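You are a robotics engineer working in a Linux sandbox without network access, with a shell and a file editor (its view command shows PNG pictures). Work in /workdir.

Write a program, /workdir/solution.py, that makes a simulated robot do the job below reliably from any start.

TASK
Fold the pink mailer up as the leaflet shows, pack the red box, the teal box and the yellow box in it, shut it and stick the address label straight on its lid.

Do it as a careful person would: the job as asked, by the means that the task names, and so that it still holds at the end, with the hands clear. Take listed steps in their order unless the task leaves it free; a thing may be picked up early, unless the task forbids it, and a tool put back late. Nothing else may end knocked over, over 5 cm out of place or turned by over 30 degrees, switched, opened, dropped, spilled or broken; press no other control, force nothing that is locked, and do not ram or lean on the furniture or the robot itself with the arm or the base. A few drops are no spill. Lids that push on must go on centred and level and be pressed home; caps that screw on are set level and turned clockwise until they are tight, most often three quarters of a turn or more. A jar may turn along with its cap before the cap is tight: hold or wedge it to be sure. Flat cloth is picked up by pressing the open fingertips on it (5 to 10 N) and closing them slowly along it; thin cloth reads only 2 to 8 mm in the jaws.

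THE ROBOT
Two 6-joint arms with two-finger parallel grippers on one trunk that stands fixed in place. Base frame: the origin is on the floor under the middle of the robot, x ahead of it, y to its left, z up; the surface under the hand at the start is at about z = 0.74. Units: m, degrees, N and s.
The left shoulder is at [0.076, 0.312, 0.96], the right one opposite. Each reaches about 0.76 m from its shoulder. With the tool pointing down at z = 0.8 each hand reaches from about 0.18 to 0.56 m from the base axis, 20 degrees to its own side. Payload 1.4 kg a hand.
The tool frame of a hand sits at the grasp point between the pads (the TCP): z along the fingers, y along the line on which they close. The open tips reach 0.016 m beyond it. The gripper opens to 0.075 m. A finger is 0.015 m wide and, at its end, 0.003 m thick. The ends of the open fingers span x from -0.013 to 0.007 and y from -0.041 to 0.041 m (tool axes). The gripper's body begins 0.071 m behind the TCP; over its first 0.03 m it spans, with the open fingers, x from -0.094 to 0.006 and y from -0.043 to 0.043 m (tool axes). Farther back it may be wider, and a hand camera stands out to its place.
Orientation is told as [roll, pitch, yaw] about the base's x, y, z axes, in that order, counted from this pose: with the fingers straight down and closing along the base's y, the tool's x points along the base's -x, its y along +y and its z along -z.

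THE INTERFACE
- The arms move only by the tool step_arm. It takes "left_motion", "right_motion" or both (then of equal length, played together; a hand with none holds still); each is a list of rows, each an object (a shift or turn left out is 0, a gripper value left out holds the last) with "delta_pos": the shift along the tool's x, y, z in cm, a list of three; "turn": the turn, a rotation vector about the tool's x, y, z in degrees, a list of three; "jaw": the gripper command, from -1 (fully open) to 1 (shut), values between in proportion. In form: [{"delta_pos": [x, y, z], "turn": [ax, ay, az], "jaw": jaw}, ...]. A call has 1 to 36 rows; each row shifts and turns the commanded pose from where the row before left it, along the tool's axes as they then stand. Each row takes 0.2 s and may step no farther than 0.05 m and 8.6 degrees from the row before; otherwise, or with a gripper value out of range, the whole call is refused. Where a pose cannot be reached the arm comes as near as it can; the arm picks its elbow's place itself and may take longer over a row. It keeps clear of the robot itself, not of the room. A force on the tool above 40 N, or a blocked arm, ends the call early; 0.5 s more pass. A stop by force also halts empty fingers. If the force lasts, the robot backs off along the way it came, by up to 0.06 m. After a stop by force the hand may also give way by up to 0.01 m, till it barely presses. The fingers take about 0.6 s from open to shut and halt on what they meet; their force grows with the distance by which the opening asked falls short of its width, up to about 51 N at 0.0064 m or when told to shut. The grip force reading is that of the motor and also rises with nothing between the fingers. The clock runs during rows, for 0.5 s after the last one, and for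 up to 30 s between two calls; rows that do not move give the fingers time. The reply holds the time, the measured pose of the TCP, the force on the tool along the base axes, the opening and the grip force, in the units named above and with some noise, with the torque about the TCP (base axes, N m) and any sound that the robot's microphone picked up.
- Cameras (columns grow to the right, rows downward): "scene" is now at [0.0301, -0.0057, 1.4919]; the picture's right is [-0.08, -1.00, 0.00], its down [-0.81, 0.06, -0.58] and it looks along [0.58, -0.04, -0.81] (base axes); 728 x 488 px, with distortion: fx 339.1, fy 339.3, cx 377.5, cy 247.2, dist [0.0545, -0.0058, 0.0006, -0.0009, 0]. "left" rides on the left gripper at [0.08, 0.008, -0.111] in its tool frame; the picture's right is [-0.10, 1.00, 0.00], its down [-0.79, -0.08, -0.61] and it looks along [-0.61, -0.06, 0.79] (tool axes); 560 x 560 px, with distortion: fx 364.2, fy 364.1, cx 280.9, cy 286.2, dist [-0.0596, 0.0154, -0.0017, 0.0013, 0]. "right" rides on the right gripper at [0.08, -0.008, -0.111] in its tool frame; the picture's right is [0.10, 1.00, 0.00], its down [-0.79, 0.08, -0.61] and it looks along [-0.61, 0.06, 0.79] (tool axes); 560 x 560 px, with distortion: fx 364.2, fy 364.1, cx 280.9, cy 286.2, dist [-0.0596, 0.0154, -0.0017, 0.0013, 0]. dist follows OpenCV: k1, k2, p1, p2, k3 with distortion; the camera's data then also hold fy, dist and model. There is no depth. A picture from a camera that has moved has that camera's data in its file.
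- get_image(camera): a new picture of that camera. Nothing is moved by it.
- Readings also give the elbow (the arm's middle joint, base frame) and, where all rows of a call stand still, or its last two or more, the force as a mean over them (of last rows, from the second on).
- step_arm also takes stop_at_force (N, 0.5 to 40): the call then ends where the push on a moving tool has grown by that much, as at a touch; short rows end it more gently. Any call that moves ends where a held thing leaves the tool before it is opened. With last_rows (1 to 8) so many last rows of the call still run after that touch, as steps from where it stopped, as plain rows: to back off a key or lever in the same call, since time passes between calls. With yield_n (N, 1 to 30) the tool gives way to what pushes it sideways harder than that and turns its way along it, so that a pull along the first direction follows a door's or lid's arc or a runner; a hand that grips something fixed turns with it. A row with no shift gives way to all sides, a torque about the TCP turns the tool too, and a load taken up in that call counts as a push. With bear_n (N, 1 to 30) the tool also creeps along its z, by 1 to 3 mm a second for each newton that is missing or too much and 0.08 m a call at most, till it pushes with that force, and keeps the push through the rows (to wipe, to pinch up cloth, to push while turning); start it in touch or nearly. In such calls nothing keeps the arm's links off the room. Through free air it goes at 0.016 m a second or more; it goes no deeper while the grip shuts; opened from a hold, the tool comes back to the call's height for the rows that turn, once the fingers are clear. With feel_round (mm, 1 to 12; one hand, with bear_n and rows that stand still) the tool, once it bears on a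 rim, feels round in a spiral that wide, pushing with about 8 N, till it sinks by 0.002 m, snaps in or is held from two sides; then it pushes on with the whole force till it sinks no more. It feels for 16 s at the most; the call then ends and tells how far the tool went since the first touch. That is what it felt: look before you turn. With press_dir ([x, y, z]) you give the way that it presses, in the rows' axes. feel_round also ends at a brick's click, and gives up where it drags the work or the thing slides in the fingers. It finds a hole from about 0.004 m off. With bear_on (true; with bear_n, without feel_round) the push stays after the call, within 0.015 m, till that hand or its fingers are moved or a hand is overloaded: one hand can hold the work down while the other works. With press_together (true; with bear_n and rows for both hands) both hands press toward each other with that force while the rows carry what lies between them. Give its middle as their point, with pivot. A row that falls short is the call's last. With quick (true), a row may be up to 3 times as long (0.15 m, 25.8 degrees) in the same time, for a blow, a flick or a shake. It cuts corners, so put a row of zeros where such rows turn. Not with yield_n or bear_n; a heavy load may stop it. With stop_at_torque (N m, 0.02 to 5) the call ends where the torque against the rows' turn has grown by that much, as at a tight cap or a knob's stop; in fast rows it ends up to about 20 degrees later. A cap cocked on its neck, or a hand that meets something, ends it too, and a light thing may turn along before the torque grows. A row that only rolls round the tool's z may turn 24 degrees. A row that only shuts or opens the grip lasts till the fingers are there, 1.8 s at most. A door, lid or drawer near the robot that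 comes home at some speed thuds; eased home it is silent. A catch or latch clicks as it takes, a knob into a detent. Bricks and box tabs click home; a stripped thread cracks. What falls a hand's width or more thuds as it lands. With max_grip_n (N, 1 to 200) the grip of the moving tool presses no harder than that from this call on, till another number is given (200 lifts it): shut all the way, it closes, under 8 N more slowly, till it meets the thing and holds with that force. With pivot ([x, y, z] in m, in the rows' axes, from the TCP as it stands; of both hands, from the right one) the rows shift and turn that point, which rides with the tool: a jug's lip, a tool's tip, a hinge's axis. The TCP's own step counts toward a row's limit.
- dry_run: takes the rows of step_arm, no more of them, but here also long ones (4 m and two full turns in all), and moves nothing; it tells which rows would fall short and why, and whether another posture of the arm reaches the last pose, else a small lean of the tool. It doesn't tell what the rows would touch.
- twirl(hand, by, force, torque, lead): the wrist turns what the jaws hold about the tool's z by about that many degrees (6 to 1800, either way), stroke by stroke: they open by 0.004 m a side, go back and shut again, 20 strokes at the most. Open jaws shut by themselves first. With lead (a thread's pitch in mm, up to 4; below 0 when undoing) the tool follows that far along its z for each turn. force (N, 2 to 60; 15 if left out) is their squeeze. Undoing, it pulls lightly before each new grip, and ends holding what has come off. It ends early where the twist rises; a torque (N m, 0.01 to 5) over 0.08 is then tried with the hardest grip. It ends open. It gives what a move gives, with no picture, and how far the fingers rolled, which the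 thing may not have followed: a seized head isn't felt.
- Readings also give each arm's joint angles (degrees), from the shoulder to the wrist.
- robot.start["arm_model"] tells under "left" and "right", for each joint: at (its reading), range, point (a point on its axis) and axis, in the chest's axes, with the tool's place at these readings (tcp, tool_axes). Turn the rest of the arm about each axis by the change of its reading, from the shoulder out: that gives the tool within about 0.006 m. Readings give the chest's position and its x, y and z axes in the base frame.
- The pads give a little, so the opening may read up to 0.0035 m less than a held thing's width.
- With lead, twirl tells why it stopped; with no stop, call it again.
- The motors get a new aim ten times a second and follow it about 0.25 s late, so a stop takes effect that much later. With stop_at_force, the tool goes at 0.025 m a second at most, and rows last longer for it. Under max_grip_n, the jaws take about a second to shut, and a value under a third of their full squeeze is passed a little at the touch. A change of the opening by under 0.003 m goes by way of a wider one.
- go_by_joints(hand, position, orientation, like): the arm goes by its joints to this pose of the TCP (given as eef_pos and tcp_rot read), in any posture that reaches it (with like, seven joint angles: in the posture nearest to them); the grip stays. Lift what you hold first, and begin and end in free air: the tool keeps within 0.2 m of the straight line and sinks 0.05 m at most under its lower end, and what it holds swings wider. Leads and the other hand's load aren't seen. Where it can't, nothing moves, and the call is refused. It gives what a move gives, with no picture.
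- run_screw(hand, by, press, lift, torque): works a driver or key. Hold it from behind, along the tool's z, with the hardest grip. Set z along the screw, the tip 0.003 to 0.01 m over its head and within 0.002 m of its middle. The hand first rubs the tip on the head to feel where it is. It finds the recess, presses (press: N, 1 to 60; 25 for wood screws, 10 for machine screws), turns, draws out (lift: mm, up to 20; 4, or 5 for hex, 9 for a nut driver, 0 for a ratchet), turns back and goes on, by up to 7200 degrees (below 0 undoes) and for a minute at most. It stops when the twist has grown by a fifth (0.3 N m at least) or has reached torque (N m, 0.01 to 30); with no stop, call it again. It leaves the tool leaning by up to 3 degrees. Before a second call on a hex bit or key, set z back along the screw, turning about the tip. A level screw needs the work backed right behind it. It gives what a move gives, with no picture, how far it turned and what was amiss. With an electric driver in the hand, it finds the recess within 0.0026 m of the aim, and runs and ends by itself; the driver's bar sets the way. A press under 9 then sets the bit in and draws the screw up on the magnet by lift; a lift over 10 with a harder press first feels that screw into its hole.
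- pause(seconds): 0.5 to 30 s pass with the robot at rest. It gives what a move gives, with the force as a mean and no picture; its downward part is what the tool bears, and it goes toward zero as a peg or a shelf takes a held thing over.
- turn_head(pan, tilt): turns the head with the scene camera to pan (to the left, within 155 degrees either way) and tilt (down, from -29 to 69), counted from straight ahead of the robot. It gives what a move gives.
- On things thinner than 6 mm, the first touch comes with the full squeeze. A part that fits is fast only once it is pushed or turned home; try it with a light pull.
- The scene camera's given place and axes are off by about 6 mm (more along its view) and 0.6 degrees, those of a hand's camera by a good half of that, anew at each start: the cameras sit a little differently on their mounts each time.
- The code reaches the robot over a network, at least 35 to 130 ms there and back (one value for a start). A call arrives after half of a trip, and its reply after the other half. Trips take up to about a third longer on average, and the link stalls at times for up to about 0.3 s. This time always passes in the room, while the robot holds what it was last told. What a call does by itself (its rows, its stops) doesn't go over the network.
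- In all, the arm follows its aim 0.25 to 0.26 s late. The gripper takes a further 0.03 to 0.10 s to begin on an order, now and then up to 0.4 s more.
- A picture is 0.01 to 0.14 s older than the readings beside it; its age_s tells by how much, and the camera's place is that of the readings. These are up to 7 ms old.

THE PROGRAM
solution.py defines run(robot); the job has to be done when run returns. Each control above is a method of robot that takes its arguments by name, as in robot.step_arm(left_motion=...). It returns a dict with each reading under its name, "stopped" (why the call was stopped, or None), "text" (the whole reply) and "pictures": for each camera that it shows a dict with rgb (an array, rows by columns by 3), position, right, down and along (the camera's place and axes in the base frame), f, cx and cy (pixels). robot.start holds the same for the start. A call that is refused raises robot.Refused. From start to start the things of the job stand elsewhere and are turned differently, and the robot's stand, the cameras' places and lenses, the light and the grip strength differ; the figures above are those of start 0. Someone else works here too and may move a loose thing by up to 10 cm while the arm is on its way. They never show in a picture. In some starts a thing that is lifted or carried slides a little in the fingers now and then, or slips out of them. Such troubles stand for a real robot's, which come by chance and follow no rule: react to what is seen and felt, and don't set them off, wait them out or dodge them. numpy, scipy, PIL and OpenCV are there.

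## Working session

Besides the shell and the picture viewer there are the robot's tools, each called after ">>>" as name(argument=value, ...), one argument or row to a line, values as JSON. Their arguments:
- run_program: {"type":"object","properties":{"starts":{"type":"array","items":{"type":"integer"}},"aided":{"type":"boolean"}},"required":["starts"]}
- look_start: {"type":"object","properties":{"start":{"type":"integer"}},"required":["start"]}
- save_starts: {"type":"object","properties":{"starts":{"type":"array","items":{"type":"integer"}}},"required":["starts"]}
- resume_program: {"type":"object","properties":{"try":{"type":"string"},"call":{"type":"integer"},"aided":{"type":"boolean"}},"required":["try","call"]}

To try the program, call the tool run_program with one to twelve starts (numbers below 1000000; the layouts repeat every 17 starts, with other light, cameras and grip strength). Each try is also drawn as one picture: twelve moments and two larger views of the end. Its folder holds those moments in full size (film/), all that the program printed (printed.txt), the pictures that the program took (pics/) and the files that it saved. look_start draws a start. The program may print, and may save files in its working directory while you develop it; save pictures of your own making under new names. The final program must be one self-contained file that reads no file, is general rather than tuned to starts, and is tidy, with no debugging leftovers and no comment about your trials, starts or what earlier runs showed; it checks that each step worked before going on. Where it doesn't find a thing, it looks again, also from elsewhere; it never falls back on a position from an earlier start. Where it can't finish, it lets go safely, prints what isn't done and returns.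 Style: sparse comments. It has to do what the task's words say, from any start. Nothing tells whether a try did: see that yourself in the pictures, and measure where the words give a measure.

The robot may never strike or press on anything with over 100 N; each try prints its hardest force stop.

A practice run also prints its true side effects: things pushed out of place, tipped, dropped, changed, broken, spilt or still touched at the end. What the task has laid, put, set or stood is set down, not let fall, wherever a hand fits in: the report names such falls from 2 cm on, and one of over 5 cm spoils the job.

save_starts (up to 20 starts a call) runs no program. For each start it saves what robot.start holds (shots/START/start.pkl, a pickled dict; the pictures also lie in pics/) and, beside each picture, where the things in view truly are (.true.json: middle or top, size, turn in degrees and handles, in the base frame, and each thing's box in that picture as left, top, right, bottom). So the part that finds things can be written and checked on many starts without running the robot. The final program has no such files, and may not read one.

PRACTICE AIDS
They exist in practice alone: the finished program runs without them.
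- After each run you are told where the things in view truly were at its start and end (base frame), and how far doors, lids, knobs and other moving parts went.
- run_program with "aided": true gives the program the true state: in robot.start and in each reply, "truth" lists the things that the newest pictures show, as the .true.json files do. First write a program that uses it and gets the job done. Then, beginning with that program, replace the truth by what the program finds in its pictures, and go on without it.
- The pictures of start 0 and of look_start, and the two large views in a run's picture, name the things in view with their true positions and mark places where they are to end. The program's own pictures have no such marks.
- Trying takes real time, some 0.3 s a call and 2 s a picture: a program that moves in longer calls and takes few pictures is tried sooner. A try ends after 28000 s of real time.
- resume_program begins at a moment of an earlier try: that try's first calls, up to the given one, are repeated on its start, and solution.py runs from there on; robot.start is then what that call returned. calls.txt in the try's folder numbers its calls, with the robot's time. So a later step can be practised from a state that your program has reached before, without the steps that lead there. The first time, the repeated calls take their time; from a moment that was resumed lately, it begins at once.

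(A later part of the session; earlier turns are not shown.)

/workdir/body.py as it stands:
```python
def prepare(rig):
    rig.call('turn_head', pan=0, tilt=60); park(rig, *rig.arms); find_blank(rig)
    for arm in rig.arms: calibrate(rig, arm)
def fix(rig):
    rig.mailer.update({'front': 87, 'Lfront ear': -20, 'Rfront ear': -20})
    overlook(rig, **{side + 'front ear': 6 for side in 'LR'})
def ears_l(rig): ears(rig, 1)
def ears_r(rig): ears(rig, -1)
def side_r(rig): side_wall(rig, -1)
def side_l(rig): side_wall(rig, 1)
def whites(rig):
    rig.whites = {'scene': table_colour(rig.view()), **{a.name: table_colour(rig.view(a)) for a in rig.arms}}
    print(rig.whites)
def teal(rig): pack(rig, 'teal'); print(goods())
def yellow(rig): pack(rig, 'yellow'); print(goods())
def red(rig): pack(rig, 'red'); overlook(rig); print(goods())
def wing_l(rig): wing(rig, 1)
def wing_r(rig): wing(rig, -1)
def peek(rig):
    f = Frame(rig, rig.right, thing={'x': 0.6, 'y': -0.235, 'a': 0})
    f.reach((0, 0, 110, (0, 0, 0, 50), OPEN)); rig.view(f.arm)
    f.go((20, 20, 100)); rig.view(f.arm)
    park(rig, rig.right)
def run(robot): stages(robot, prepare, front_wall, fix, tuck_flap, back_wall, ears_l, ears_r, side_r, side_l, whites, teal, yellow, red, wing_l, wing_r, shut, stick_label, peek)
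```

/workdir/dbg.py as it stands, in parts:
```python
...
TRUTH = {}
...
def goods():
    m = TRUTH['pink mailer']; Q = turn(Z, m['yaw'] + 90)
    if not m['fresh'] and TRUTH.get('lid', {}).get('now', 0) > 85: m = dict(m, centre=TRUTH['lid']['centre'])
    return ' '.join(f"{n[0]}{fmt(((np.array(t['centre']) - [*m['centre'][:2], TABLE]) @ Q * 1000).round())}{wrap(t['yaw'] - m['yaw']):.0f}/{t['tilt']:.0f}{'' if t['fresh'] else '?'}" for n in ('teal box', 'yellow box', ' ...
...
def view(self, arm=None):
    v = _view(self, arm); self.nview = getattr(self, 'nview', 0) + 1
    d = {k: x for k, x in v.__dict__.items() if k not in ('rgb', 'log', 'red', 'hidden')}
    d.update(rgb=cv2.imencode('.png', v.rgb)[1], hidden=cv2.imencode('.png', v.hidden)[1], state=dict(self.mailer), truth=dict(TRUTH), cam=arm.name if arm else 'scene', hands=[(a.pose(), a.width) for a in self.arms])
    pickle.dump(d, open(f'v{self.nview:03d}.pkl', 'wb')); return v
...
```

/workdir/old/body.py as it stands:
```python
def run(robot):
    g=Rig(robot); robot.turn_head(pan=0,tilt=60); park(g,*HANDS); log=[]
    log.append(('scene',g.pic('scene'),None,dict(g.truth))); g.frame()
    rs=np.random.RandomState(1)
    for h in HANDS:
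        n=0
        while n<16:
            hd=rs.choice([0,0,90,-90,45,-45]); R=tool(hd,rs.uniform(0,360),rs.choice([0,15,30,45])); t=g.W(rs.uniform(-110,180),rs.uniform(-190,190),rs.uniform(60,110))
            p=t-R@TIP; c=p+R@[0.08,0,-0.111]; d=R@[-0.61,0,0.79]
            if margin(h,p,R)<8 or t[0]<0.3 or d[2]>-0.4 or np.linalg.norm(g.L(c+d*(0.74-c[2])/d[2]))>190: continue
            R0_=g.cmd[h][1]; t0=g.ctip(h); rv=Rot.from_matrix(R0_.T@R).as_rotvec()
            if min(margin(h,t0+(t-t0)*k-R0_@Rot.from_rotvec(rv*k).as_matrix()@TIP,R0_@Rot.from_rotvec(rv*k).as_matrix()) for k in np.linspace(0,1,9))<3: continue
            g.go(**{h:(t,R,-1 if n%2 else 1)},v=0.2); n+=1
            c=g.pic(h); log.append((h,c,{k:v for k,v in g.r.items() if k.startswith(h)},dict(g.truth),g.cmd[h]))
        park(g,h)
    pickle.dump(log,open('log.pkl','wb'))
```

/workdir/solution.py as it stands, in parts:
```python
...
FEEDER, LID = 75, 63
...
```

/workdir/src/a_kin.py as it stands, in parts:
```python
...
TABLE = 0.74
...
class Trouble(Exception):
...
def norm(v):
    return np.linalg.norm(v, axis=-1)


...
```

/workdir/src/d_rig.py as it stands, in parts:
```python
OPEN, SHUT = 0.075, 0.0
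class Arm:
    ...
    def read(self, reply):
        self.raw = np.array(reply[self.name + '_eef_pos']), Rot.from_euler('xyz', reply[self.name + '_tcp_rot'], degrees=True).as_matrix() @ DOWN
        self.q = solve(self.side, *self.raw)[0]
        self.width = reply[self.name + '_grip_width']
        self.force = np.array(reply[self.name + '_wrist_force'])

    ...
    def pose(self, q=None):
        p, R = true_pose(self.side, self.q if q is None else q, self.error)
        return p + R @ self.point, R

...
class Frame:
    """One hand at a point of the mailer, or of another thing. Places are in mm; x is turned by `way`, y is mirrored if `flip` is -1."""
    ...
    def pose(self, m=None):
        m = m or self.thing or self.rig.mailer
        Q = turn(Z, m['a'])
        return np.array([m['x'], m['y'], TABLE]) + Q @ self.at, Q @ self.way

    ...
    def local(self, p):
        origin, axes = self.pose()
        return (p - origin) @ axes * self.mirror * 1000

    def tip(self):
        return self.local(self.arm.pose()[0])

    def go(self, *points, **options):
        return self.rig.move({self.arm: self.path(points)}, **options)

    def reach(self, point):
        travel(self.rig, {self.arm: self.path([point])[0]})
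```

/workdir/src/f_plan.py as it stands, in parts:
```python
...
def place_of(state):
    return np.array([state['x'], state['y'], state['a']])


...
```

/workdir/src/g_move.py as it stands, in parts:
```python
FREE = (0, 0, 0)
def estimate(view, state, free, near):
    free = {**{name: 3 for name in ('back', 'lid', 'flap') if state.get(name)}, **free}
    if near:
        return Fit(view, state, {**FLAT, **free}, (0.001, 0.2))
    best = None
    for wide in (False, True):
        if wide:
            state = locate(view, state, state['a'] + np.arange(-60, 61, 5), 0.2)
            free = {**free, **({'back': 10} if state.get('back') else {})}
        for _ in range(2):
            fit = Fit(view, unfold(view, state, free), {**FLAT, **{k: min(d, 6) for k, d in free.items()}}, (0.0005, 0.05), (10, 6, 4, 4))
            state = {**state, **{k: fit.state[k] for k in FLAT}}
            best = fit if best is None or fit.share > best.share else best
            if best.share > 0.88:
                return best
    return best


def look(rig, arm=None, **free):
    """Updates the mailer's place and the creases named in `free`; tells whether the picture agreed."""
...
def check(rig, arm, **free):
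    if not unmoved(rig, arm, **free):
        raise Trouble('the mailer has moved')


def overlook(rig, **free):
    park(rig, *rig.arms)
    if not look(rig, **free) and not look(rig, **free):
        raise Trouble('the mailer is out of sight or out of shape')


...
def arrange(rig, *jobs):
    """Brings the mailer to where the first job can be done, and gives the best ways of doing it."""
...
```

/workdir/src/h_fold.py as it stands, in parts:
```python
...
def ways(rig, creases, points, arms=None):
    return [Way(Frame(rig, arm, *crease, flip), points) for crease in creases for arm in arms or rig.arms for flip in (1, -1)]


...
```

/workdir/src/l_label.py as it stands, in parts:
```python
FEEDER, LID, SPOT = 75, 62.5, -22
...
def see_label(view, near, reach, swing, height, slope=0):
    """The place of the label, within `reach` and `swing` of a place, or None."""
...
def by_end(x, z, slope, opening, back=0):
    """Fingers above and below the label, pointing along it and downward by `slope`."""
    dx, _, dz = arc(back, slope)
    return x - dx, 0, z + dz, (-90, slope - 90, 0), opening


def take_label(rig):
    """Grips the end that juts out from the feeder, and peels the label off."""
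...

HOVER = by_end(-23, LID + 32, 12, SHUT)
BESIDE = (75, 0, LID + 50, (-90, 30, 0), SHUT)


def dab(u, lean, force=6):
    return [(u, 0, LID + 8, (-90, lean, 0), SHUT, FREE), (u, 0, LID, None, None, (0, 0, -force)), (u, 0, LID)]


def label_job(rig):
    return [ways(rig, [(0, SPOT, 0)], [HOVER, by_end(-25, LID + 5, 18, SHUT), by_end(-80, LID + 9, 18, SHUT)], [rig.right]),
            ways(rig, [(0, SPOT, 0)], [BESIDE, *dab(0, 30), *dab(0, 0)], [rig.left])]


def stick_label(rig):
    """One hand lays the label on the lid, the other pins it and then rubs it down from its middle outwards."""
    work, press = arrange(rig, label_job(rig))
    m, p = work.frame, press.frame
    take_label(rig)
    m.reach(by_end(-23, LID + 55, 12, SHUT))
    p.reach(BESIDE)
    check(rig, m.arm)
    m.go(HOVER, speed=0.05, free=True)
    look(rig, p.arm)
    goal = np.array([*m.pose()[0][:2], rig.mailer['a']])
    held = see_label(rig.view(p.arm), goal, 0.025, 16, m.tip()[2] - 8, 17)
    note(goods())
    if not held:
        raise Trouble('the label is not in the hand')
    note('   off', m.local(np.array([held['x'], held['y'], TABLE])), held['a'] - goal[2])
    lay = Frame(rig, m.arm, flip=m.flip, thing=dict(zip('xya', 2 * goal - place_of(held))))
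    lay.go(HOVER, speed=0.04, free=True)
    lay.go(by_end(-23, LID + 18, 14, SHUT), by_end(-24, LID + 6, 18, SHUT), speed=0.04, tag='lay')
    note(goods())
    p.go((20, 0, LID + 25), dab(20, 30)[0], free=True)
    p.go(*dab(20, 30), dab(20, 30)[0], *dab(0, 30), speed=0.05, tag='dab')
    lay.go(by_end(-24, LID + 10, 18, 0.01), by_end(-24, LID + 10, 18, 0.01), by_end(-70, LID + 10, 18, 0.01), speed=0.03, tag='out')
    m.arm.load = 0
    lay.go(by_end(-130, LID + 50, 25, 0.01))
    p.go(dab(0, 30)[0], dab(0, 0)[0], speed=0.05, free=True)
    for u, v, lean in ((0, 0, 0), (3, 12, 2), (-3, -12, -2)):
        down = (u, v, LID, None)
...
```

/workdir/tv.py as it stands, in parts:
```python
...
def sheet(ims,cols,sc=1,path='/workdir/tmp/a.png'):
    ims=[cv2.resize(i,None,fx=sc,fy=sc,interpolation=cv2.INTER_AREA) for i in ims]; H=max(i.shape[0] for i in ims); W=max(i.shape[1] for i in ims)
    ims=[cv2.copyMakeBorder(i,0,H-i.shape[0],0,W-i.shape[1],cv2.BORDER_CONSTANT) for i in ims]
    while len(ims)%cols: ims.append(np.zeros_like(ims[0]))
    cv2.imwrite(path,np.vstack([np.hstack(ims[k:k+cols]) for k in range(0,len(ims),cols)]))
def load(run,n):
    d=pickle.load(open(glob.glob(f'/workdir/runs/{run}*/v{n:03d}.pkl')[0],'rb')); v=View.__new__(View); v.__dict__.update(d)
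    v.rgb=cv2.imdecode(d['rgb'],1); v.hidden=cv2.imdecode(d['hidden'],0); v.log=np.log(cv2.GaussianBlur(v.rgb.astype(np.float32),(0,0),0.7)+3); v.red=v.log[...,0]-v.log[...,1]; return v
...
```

>>> resume_program(
  try="079_start11",
  call=381,
  aided=true,
)

```text
start 11: the program ran to its end; ended at 659 s after 24 calls; force stops 1, the hardest at 40 N; side effects: none; picture: runs/082_start11/film.png
truly, at the start (base frame, m): pink mailer middle [0.423, 0.003, 0.741], turned -123.0 degrees; red box middle [0.363, 0.278, 0.759], turned 95.0 degrees; pink mailer inside top [0.426, 0.001, 0.742], turned -123.0 degrees; teal box middle [0.447, 0.285, 0.76], turned 95.0 degrees; yellow box middle [0.532, 0.292, 0.759], turned 95.0 degrees; address label middle [0.436, -0.399, 0.815], turned -88.0 degrees; pink mailer right front ear middle [0.289, -0.045, 0.741], turned to -0.0 degrees (shut 90.0, open 0.0); pink mailer right wall top middle [0.337, -0.127, 0.741], turned to 0.0 degrees (shut 90.0, open 0.0); pink mailer right outer wall middle [0.356, -0.099, 0.741], turned to -0.0 degrees (shut 90.0, open 0.0); pink mailer right inner wall middle [0.319, -0.154, 0.741], turned to 0.0 degrees (shut 90.0, open 0.0); pink mailer front wall middle [0.351, 0.051, 0.741], turned to 0.0 degrees (shut 90.0, open 0.0); pink mailer right back ear middle [0.432, -0.139, 0.741], turned to 0.0 degrees (shut 90.0, open 0.0); pink mailer back wall middle [0.496, -0.045, 0.741], turned to -0.0 degrees (shut 90.0, open 0.0); pink mailer left front ear middle [0.414, 0.144, 0.741], turned to -0.0 degrees (shut 90.0, open 0.0); pink mailer right lid wing middle [0.51, -0.181, 0.741], turned to 0.0 degrees (shut 90.0, open 0.0); pink mailer left outer wall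 middle [0.49, 0.105, 0.741], turned to -0.0 degrees (shut 90.0, open 0.0)
truly, at the end (base frame, m): pink mailer middle [0.369, 0.027, 0.741], turned -12.0 degrees; pink mailer inside top [0.37, 0.031, 0.742], turned -12.0 degrees; address label middle [0.393, 0.028, 0.803], turned -14.0 degrees; pink mailer front wall middle [0.356, -0.032, 0.771], turned to 83.4 degrees (shut 90.0, open 0.0); pink mailer tuck flap middle [0.358, -0.022, 0.771], turned to 80.0 degrees (shut 90.0, open 0.0); pink mailer lid middle [0.371, 0.035, 0.801], turned to 98.7 degrees (shut 90.0, open 0.0); pink mailer right wall top middle [0.456, 0.007, 0.803], turned to 87.4 degrees (shut 90.0, open 0.0); pink mailer right inner wall middle [0.453, 0.008, 0.773], turned to 91.9 degrees (shut 90.0, open 0.0); pink mailer right outer wall middle [0.458, 0.007, 0.772], turned to 89.5 degrees (shut 90.0, open 0.0); pink mailer back wall middle [0.382, 0.085, 0.772], turned to 83.4 degrees (shut 90.0, open 0.0); pink mailer left wall top middle [0.282, 0.046, 0.803], turned to 87.3 degrees (shut 90.0, open 0.0); pink mailer left lid wing middle [0.291, 0.052, 0.777], turned to 91.5 degrees (shut 90.0, open 0.0); pink mailer left outer wall middle [0.28, 0.046, 0.772], turned to 89.5 degrees (shut 90.0, open 0.0); label feeder middle [0.479, -0.398, 0.777], turned -88.0 degrees; purple gift board middle [0.447, 0.285, 0.745], turned 95.0 degrees; leaflet middle [0.832, -0.076, 0.873], turned -82.0 degrees
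truly, parts that move: pink mailer right front ear turns from 90 (shut) to 0 (open) degrees: -0 at the start, -0 to -0 on the way, -0 at the end; pink mailer right wall top turns from 90 (shut) to 0 (open) degrees: 0 at the start, 0 to 91.7 on the way, 87.4 at the end; pink mailer right outer wall turns from 90 (shut) to 0 (open) degrees: -0 at the start, -0 to 89.6 on the way, 89.5 at the end; pink mailer right inner wall turns from 90 (shut) to 0 (open) degrees: 0 at the start, 0 to 91.9 on the way, 91.9 at the end; pink mailer front wall turns from 90 (shut) to 0 (open) degrees: 0 at the start, 0 to 90 on the way, 83.4 at the end; pink mailer right back ear turns from 90 (shut) to 0 (open) degrees: 0 at the start, 0 to 0 on the way, 0 at the end; pink mailer back wall turns from 90 (shut) to 0 (open) degrees: -0 at the start, -0 to 90.6 on the way, 83.4 at the end; pink mailer left front ear turns from 90 (shut) to 0 (open) degrees: -0 at the start, -0 to -0 on the way, -0 at the end
resumed after shut
   ways (np.int64(0), np.int64(0)) 12.61
   label [440 -398 1.6] [6.9 8 7 5.1]
   label [437.9 -394.1 2.8] [8.8 8.8 8.5 10]
   slope 20
peeled   r c [-357 -132 148] d [0 0 0] w 0.4 F [1 0 -1] | M355,-22,78 BW90 LID92 TF88
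   look 97 [-2.4 -0.7 -1.6] B92 LID85 F91 141 0.83
   look 98 [1.2 -2.8 1.3] B95 LID89 F91 59 0.48
   label [374.2 -24.9 76.3] [10 6.7 6.3 2.3]
a[1 -20 85]-2/18
   off [0.2 0.7 0] -0.77
lay      r c [-24 -23 68] d [0 -2 0] w 0.4 F [0 1 0] | M355,-22,79 BW90 LID92 TF88
a[-1 -24 68]-2/0
dab      l c [0 -22 63] d [5 2 -1] w 0 F [2 0 9] | M356,-22,78 BW90 LID92 TF88
out      r c [-70 -24 72] d [-1 -2 -1] w 10.3 F [1 0 -1] | M356,-23,78 BW91 LID92 TF88
rub      l c [0 -22 71] d [-6 8 -2] w 75.1 F [-1 -3 -1] | M359,-4,78 BW84 LID98 TF81
{'name': 'address label', 'centre': [0.383, -0.003, 0.803], 'size': [0.05, 0.08, 0.0], 'yaw': -14.0, 'tilt': 2, 'foot_top_z': [0.8, 0.805], 'fresh': True} a[6 -23 63]-2/2
rub      l c [3 -10 71] d [-5 8 -6] w 75.1 F [0 0 -2] | M366,22,79 BW84 LID98 TF81
{'name': 'address label', 'centre': [0.39, 0.024, 0.803], 'size': [0.05, 0.08, 0.0], 'yaw': -13.0, 'tilt': 2, 'foot_top_z': [0.8, 0.805], 'fresh': True} a[7 -23 63]-2/2
!! room left 0 rub
   >> ['stopped in row 7 (left hand): the force on the tool passed its limit at 40 N (the readings are from after the stop); the commanded pose is now the measured one']
TROUBLE stopped in row 7 (left hand): the force on the tool passed its limit at 40 N (the readings are from after the stop); the commanded pose is now the measured one
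```

```bash
cd /workdir && ls runs/082_start11 runs/082_start11/film; python3 - <<'E'
exec(open('/workdir/tv.py').read())
import glob
ims=[cv2.imread(f) for f in sorted(glob.glob('runs/082_start11/film/*'))]
print([i.shape for i in ims][:2])
a=load('082',99).rgb[:,:,::-1]; b=load('082',100).rgb[200:400,260:480,::-1]
sheet([a,cv2.resize(b,None,fx=2.8,fy=2.8,interpolation=cv2.INTER_CUBIC)],2,1)
E
```

```text
runs/082_start11:
calls.txt
film
film.png
pics
printed.txt
solution.py
v095.pkl
v096.pkl
v097.pkl
v098.pkl
v099.pkl
v100.pkl

runs/082_start11/film:
00_611s.png
01_611s.png
02_615s.png
03_615s.png
04_615s.png
05_647s.png
06_647s.png
07_659s.png
08_659s.png
09_659s.png
10_659s.png
11_659s.png
[(400, 640, 3), (400, 640, 3)]
```

View /workdir/tmp/a.png

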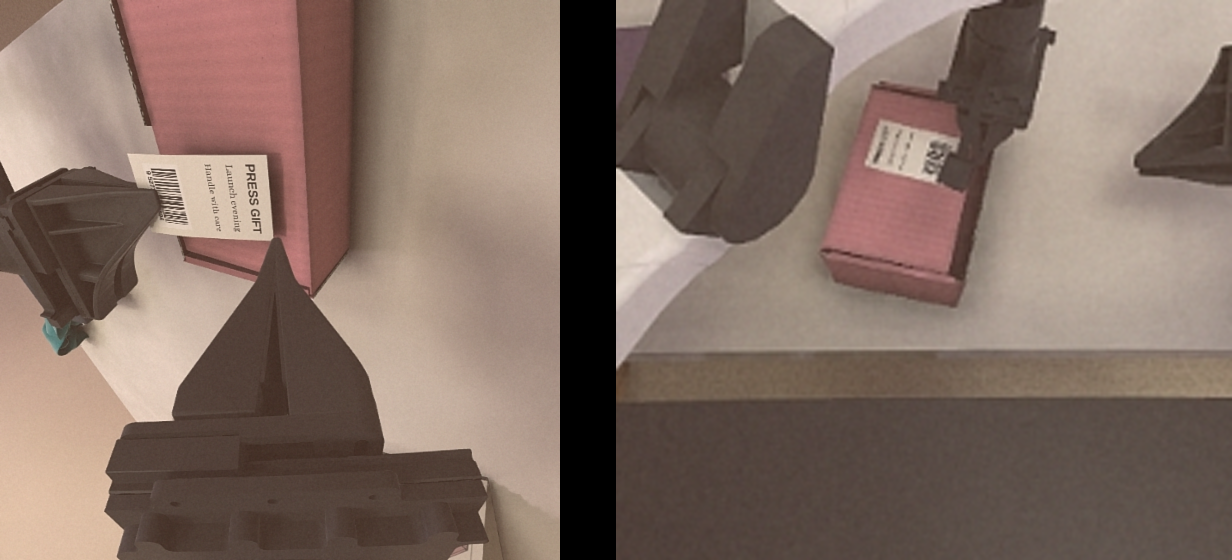

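```bash
cd /workdir && cat > t.py <<'E'
exec(open('/workdir/tv.py').read())
def note(*a): pass
for r,n in (('078',95),('079',94),('081',112),('082',95),('079',93),('081',104),('081',105),('082',97),('082',98),('081',111)):
    v=load(r,n); m=v.truth['pink mailer']; c=v.truth['lid']['centre'] if not m['fresh'] else m['centre']; tp=np.array([c[0],c[1],m['yaw']+90])
    st={**v.state,'back':90.5,'lid':90.5,'flap':88}; out=[]
    for free in ({},dict(back=.2,lid=.2,flap=.2)):
        f=estimate(v,st,free,v.cam!='scene'); out+=[((place_of(f.state)-tp)*[1000,1000,1]).round(1),round(f.state['lid']),f.count,round(f.share,2)]
    print(r,n,v.cam,*out)
    if n==112: l=see_label(v,np.array([.374,-.034,78]),.025,16,LID); print(l)
E
python3 t.py
```

```text
078 95 scene [0.8 2.6 0.1] 88 515 0.99 [0.8 2.6 0.2] 90 458 0.99
079 94 scene [0.4 2.4 0.7] 88 496 1.0 [0.3 2.4 0.6] 90 469 1.0
081 112 scene [0.9 1.6 0.1] 89 482 0.99 [0.9 1.6 0.1] 90 454 0.99
{'x': np.float64(0.3743677702480887), 'y': np.float64(-0.03268508564503401), 'a': np.float64(77.05603722059547)}
082 95 scene [0.5 2.4 0.7] 88 494 1.0 [0.4 2.4 0.7] 90 469 1.0
079 93 right [-1.5 -2.1  0.7] 91 187 0.79 [-1.5 -2.   0.7] 91 190 0.79
081 104 right [-2.7 -1.7  0.7] 90 136 0.88 [-0.8 -1.7  0.8] 90 125 0.83
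081 105 left [-1.1 -1.5  0.4] 91 63 0.5 [ 0.8 -1.2 -0.9] 91 67 0.53
082 97 right [-1.2 -0.7  0.7] 91 117 0.74 [ 0.7 -0.7  0.7] 90 111 0.73
082 98 left [-0.6 -1.   0.4] 91 58 0.48 [ 0.9 -0.3 -0.7] 91 62 0.5
081 111 left [ 3.4  0.3 -0.3] 90 88 0.72 [ 3.1  0.4 -0.2] 90 82 0.69
```

```bash
cd /workdir && python3 - <<'E'
s=open('src/l_label.py').read()
s=s[:s.index('HOVER =')]
s+='''HOVER = by_end(-23, LID + 32, 12, SHUT)
BESIDE = (80, 0, LID + 55, (-90, 30, 0), SHUT)


def dab(u, lean=15):
    return [(u, 0, LID + 6, (-90, lean, 0), SHUT, FREE), (u, 0, LID - 1, None, None, (0, 0, -5)), (u, 0, LID - 1), (u, 0, LID + 6, None, None, FREE)]


def label_job(rig):
    return [ways(rig, [(0, SPOT, 0)], [HOVER, by_end(-25, LID + 5, 18, SHUT), by_end(-80, LID + 9, 18, SHUT)], [rig.right]),
            ways(rig, [(0, SPOT, 0)], [BESIDE, *dab(0, 30), *dab(-40)], [rig.left])]


def stick_label(rig):
    """One hand lays the label on the lid, the other pins it and then presses it down from its middle outwards."""
    work, press = arrange(rig, label_job(rig))
    m, p = work.frame, press.frame
    take_label(rig)
    look(rig)
    m.reach(by_end(-23, LID + 55, 12, SHUT))
    check(rig, None)
    goal = np.array([*m.pose()[0][:2], rig.mailer['a']])
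    lay = Frame(rig, m.arm, flip=m.flip, thing=dict(zip('xya', goal)))
    for _ in range(3):
        lay.go(HOVER, speed=0.05, free=True)
        held = see_label(rig.view(), goal, 0.025, 16, lay.tip()[2] - 8, 17)
        note(goods())
        if not held:
            raise Trouble('the label is not in the hand')
        off = place_of(held) - goal
        note('   off', off * [1000, 1000, 1])
        lay.thing = dict(zip('xya', place_of(lay.thing) - off))
        if norm(off * [1000, 1000, 2]) < 3:
            break
    p.reach(BESIDE)
    lay.go(HOVER, by_end(-23, LID + 18, 14, SHUT), by_end(-24, LID + 6, 18, SHUT), speed=0.04, tag='lay')
    note(goods())
    p.go((20, 0, LID + 25), dab(20, 30)[0], free=True)
    p.go(*dab(20, 30), *dab(10, 30), *dab(0, 30)[:3], speed=0.05, tag='dab')
    lay.go(by_end(-24, LID + 10, 18, 0.01), by_end(-24, LID + 10, 18, 0.01), by_end(-70, LID + 10, 18, 0.01), speed=0.03, tag='out')
    m.arm.load = 0
    lay.go(by_end(-130, LID + 50, 25, 0.01))
    p.go(dab(0, 30)[3], dab(0)[0], speed=0.05, free=True)
    note(TRUTH['address label'], goods())
    for way in (1, -1):
        for u in range(2, 40, 5):
            p.go(*dab(u * way)[:3], speed=0.05, tag='dab'); p.go(dab(u * way)[3], speed=0.05)
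        note(TRUTH['address label'], goods())
    p.go(BESIDE, free=True)
    rig.view(p.arm)
    overlook(rig)
    stuck = see_label(rig.view(), goal, 0.025, 16, LID)
    note('   stuck', m.local(np.array([stuck['x'], stuck['y'], TABLE])), stuck['a'] - rig.mailer['a'], goods())
'''
open('src/l_label.py','w').write(s)
s=open('src/g_move.py').read()
s=s.replace("""    free = {**{name: 3 for name in ('back', 'lid', 'flap') if state.get(name)}, **free}
""","""    free = {**{name: 3 for name in ('back', 'lid', 'flap') if state.get(name) and state.get('lid', 0) < 80}, **free}
""")
s=s.replace("""            free = {**free, **({'back': 10} if state.get('back') else {})}""","""            free = {**free, **({'back': 10} if 'back' in free else {})}""")
open('src/g_move.py','w').write(s)
s=open('body.py').read()
s=s.replace("def run(robot)","def label(rig): rig.mailer.update(back=90.5, lid=90.5, flap=88); overlook(rig); stick_label(rig)\ndef run(robot)").replace("shut, stick_label","shut, label")
open('body.py','w').write(s)
E
./mk 079
```

```text
079_start11 {'prepare': 45, 'fix': 82, 'tuck_flap': 99, 'back_wall': 138, 'ears_l': 162, 'ears_r': 178, 'side_r': 214, 'whites': 246, 'teal': 265, 'yellow': 283, 'red': 299, 'wing_l': 326, 'wing_r': 343, 'shut': 381, 'peek': 395}
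06:16:47
```

>>> resume_program(
  try="079_start11",
  call=381,
  aided=true,
)

```text
start 11: the program ran to its end; ended at 697 s after 66 calls; force stops 0; side effects: none; picture: runs/083_start11/film.png
truly, at the start (base frame, m): pink mailer middle [0.423, 0.003, 0.741], turned -123.0 degrees; red box middle [0.363, 0.278, 0.759], turned 95.0 degrees; pink mailer inside top [0.426, 0.001, 0.742], turned -123.0 degrees; teal box middle [0.447, 0.285, 0.76], turned 95.0 degrees; yellow box middle [0.532, 0.292, 0.759], turned 95.0 degrees; address label middle [0.436, -0.399, 0.815], turned -88.0 degrees; pink mailer right front ear middle [0.289, -0.045, 0.741], turned to -0.0 degrees (shut 90.0, open 0.0); pink mailer right wall top middle [0.337, -0.127, 0.741], turned to 0.0 degrees (shut 90.0, open 0.0); pink mailer right outer wall middle [0.356, -0.099, 0.741], turned to -0.0 degrees (shut 90.0, open 0.0); pink mailer right inner wall middle [0.319, -0.154, 0.741], turned to 0.0 degrees (shut 90.0, open 0.0); pink mailer front wall middle [0.351, 0.051, 0.741], turned to 0.0 degrees (shut 90.0, open 0.0); pink mailer right back ear middle [0.432, -0.139, 0.741], turned to 0.0 degrees (shut 90.0, open 0.0); pink mailer back wall middle [0.496, -0.045, 0.741], turned to -0.0 degrees (shut 90.0, open 0.0); pink mailer left front ear middle [0.414, 0.144, 0.741], turned to -0.0 degrees (shut 90.0, open 0.0); pink mailer right lid wing middle [0.51, -0.181, 0.741], turned to 0.0 degrees (shut 90.0, open 0.0); pink mailer left outer wall middle [0.49, 0.105, 0.741], turned to -0.0 degrees (shut 90.0, open 0.0)
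truly, at the end (base frame, m): address label middle [0.375, -0.028, 0.802], turned -12.0 degrees; purple gift board middle [0.447, 0.285, 0.745], turned 95.0 degrees; label feeder middle [0.479, -0.398, 0.777], turned -88.0 degrees; pink mailer left wall top middle [0.268, -0.004, 0.803], turned to 89.1 degrees (shut 90.0, open 0.0); pink mailer back wall middle [0.366, 0.032, 0.772], turned to 91.2 degrees (shut 90.0, open 0.0); pink mailer left lid wing middle [0.275, -0.006, 0.778], turned to 91.5 degrees (shut 90.0, open 0.0); pink mailer left outer wall middle [0.266, -0.004, 0.772], turned to 89.6 degrees (shut 90.0, open 0.0); pink mailer lid middle [0.355, -0.022, 0.801], turned to 90.9 degrees (shut 90.0, open 0.0); yellow polishing cloth middle [0.59, 0.477, 0.757], its own corners [[0.492, 0.499, 0.741], [0.532, 0.48, 0.742], [0.667, 0.432, 0.741], [0.653, 0.562, 0.741]], 27% lying open
truly, parts that move: pink mailer right front ear turns from 90 (shut) to 0 (open) degrees: -0 at the start, -0 to -0 on the way, -0 at the end; pink mailer right wall top turns from 90 (shut) to 0 (open) degrees: 0 at the start, 0 to 91.8 on the way, 91.8 at the end; pink mailer right outer wall turns from 90 (shut) to 0 (open) degrees: -0 at the start, -0 to 89.6 on the way, 89.6 at the end; pink mailer right inner wall turns from 90 (shut) to 0 (open) degrees: 0 at the start, 0 to 87.6 on the way, 87.6 at the end; pink mailer front wall turns from 90 (shut) to 0 (open) degrees: 0 at the start, 0 to 90 on the way, 89.1 at the end; pink mailer right back ear turns from 90 (shut) to 0 (open) degrees: 0 at the start, 0 to 0 on the way, 0 at the end; pink mailer back wall turns from 90 (shut) to 0 (open) degrees: -0 at the start, -0 to 91.2 on the way, 91.2 at the end; pink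 mailer left front ear turns from 90 (shut) to 0 (open) degrees: -0 at the start, -0 to -0 on the way, -0 at the end
16
   off [2.2 -3.1 -1.3]
   label [373.9 -26.1 77.8] [4.7 6.9 4.1 1.3]
a[-2 -19 86]1/18
   off [-2.8 -1.8 -0.7]
   label [378.3 -21.7 79.4] [5.1 7.2 4.2 1.4]
a[3 -22 87]2/18
   off [1.6 2.6 0.8]
lay      r c [-22 -21 68] d [0 0 0] w 0.4 F [0 1 -1] | M355,-22,78 BW90 LID92 TF88
a[-1 -21 69]0/3
dab      l c [0 -22 62] d [4 6 0] w 0 F [3 1 8] | M355,-22,78 BW90 LID92 TF88
out      r c [-68 -22 72] d [0 1 0] w 10.3 F [1 0 -1] | M355,-22,78 BW91 LID92 TF88
{'name': 'address label', 'centre': [0.375, -0.028, 0.802], 'size': [0.05, 0.08, 0.0], 'yaw': -12.0, 'tilt': 2, 'foot_top_z': [0.8, 0.804], 'fresh': True} a[-3 -21 62]0/2
dab      l c [2 -22 62] d [2 0 0] w 0 F [1 0 8] | M355,-22,78 BW91 LID92 TF88
dab      l c [7 -22 62] d [-1 2 0] w 0 F [0 0 7] | M355,-22,78 BW91 LID92 TF88
dab      l c [12 -22 62] d [-1 1 0] w 0 F [1 1 7] | M355,-22,78 BW91 LID92 TF88
dab      l c [17 -22 62] d [-3 2 0] w 0 F [0 0 7] | M355,-22,78 BW91 LID92 TF88
dab      l c [22 -22 62] d [-2 3 0] w 0 F [0 0 6] | M355,-22,78 BW91 LID92 TF88
dab      l c [27 -22 62] d [-3 1 0] w 0 F [0 -1 7] | M355,-22,78 BW91 LID92 TF88
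dab      l c [32 -22 62] d [-2 3 1] w 0 F [0 0 7] | M355,-22,78 BW91 LID92 TF88
dab      l c [37 -22 62] d [-1 2 1] w 0 F [0 1 8] | M355,-22,78 BW91 LID91 TF88
{'name': 'address label', 'centre': [0.375, -0.028, 0.802], 'size': [0.05, 0.08, 0.0], 'yaw': -12.0, 'tilt': 2, 'foot_top_z': [0.8, 0.804], 'fresh': True} a[-2 -21 62]0/2
dab      l c [-2 -22 62] d [1 2 -1] w 0 F [2 0 11] | M355,-22,78 BW91 LID91 TF88
dab      l c [-7 -22 62] d [3 2 -1] w 0 F [1 -1 10] | M355,-22,78 BW91 LID91 TF88
dab      l c [-12 -22 62] d [4 4 -1] w 0 F [1 1 8] | M355,-22,78 BW91 LID91 TF88
dab      l c [-17 -22 62] d [2 1 -1] w 0 F [2 0 10] | M355,-22,78 BW91 LID91 TF88
dab      l c [-22 -22 62] d [5 3 -1] w 0 F [1 -2 9] | M355,-22,78 BW91 LID91 TF88
dab      l c [-27 -22 62] d [4 4 -1] w 0 F [2 2 7] | M355,-22,78 BW91 LID91 TF88
dab      l c [-32 -22 62] d [4 0 -1] w 0 F [1 0 10] | M355,-22,78 BW91 LID91 TF89
dab      l c [-37 -22 62] d [3 3 -1] w 0 F [2 0 8] | M355,-22,78 BW91 LID91 TF89
{'name': 'address label', 'centre': [0.375, -0.028, 0.802], 'size': [0.05, 0.08, 0.0], 'yaw': -12.0, 'tilt': 2, 'foot_top_z': [0.8, 0.804], 'fresh': True} a[-2 -21 62]0/2
   look 104 [0.3 -0.8 -0.1] 514 0.99
   label [375.6 -27.3 78.2] [4.1 4.1 4 4.4]
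   stuck [-2.4 1 0] -0.32 a[-2 -21 62]0/2
== label: call 449 t 687.9 view 105 M355,-22,78 BW91 LID91
== peek: call 454 t 696.6 view 107 M355,-22,78 BW91 LID91
```

```bash
cd /workdir && python3 - <<'E'
exec(open('/workdir/tv.py').read())
a=load('083',103).rgb[:,:,::-1]; b=load('083',106).rgb[::-1,::-1,::-1]; c=load('083',107).rgb[::-1,::-1,::-1]
sheet([a,b,c],3,1)
E
```

```text
(no output)
```

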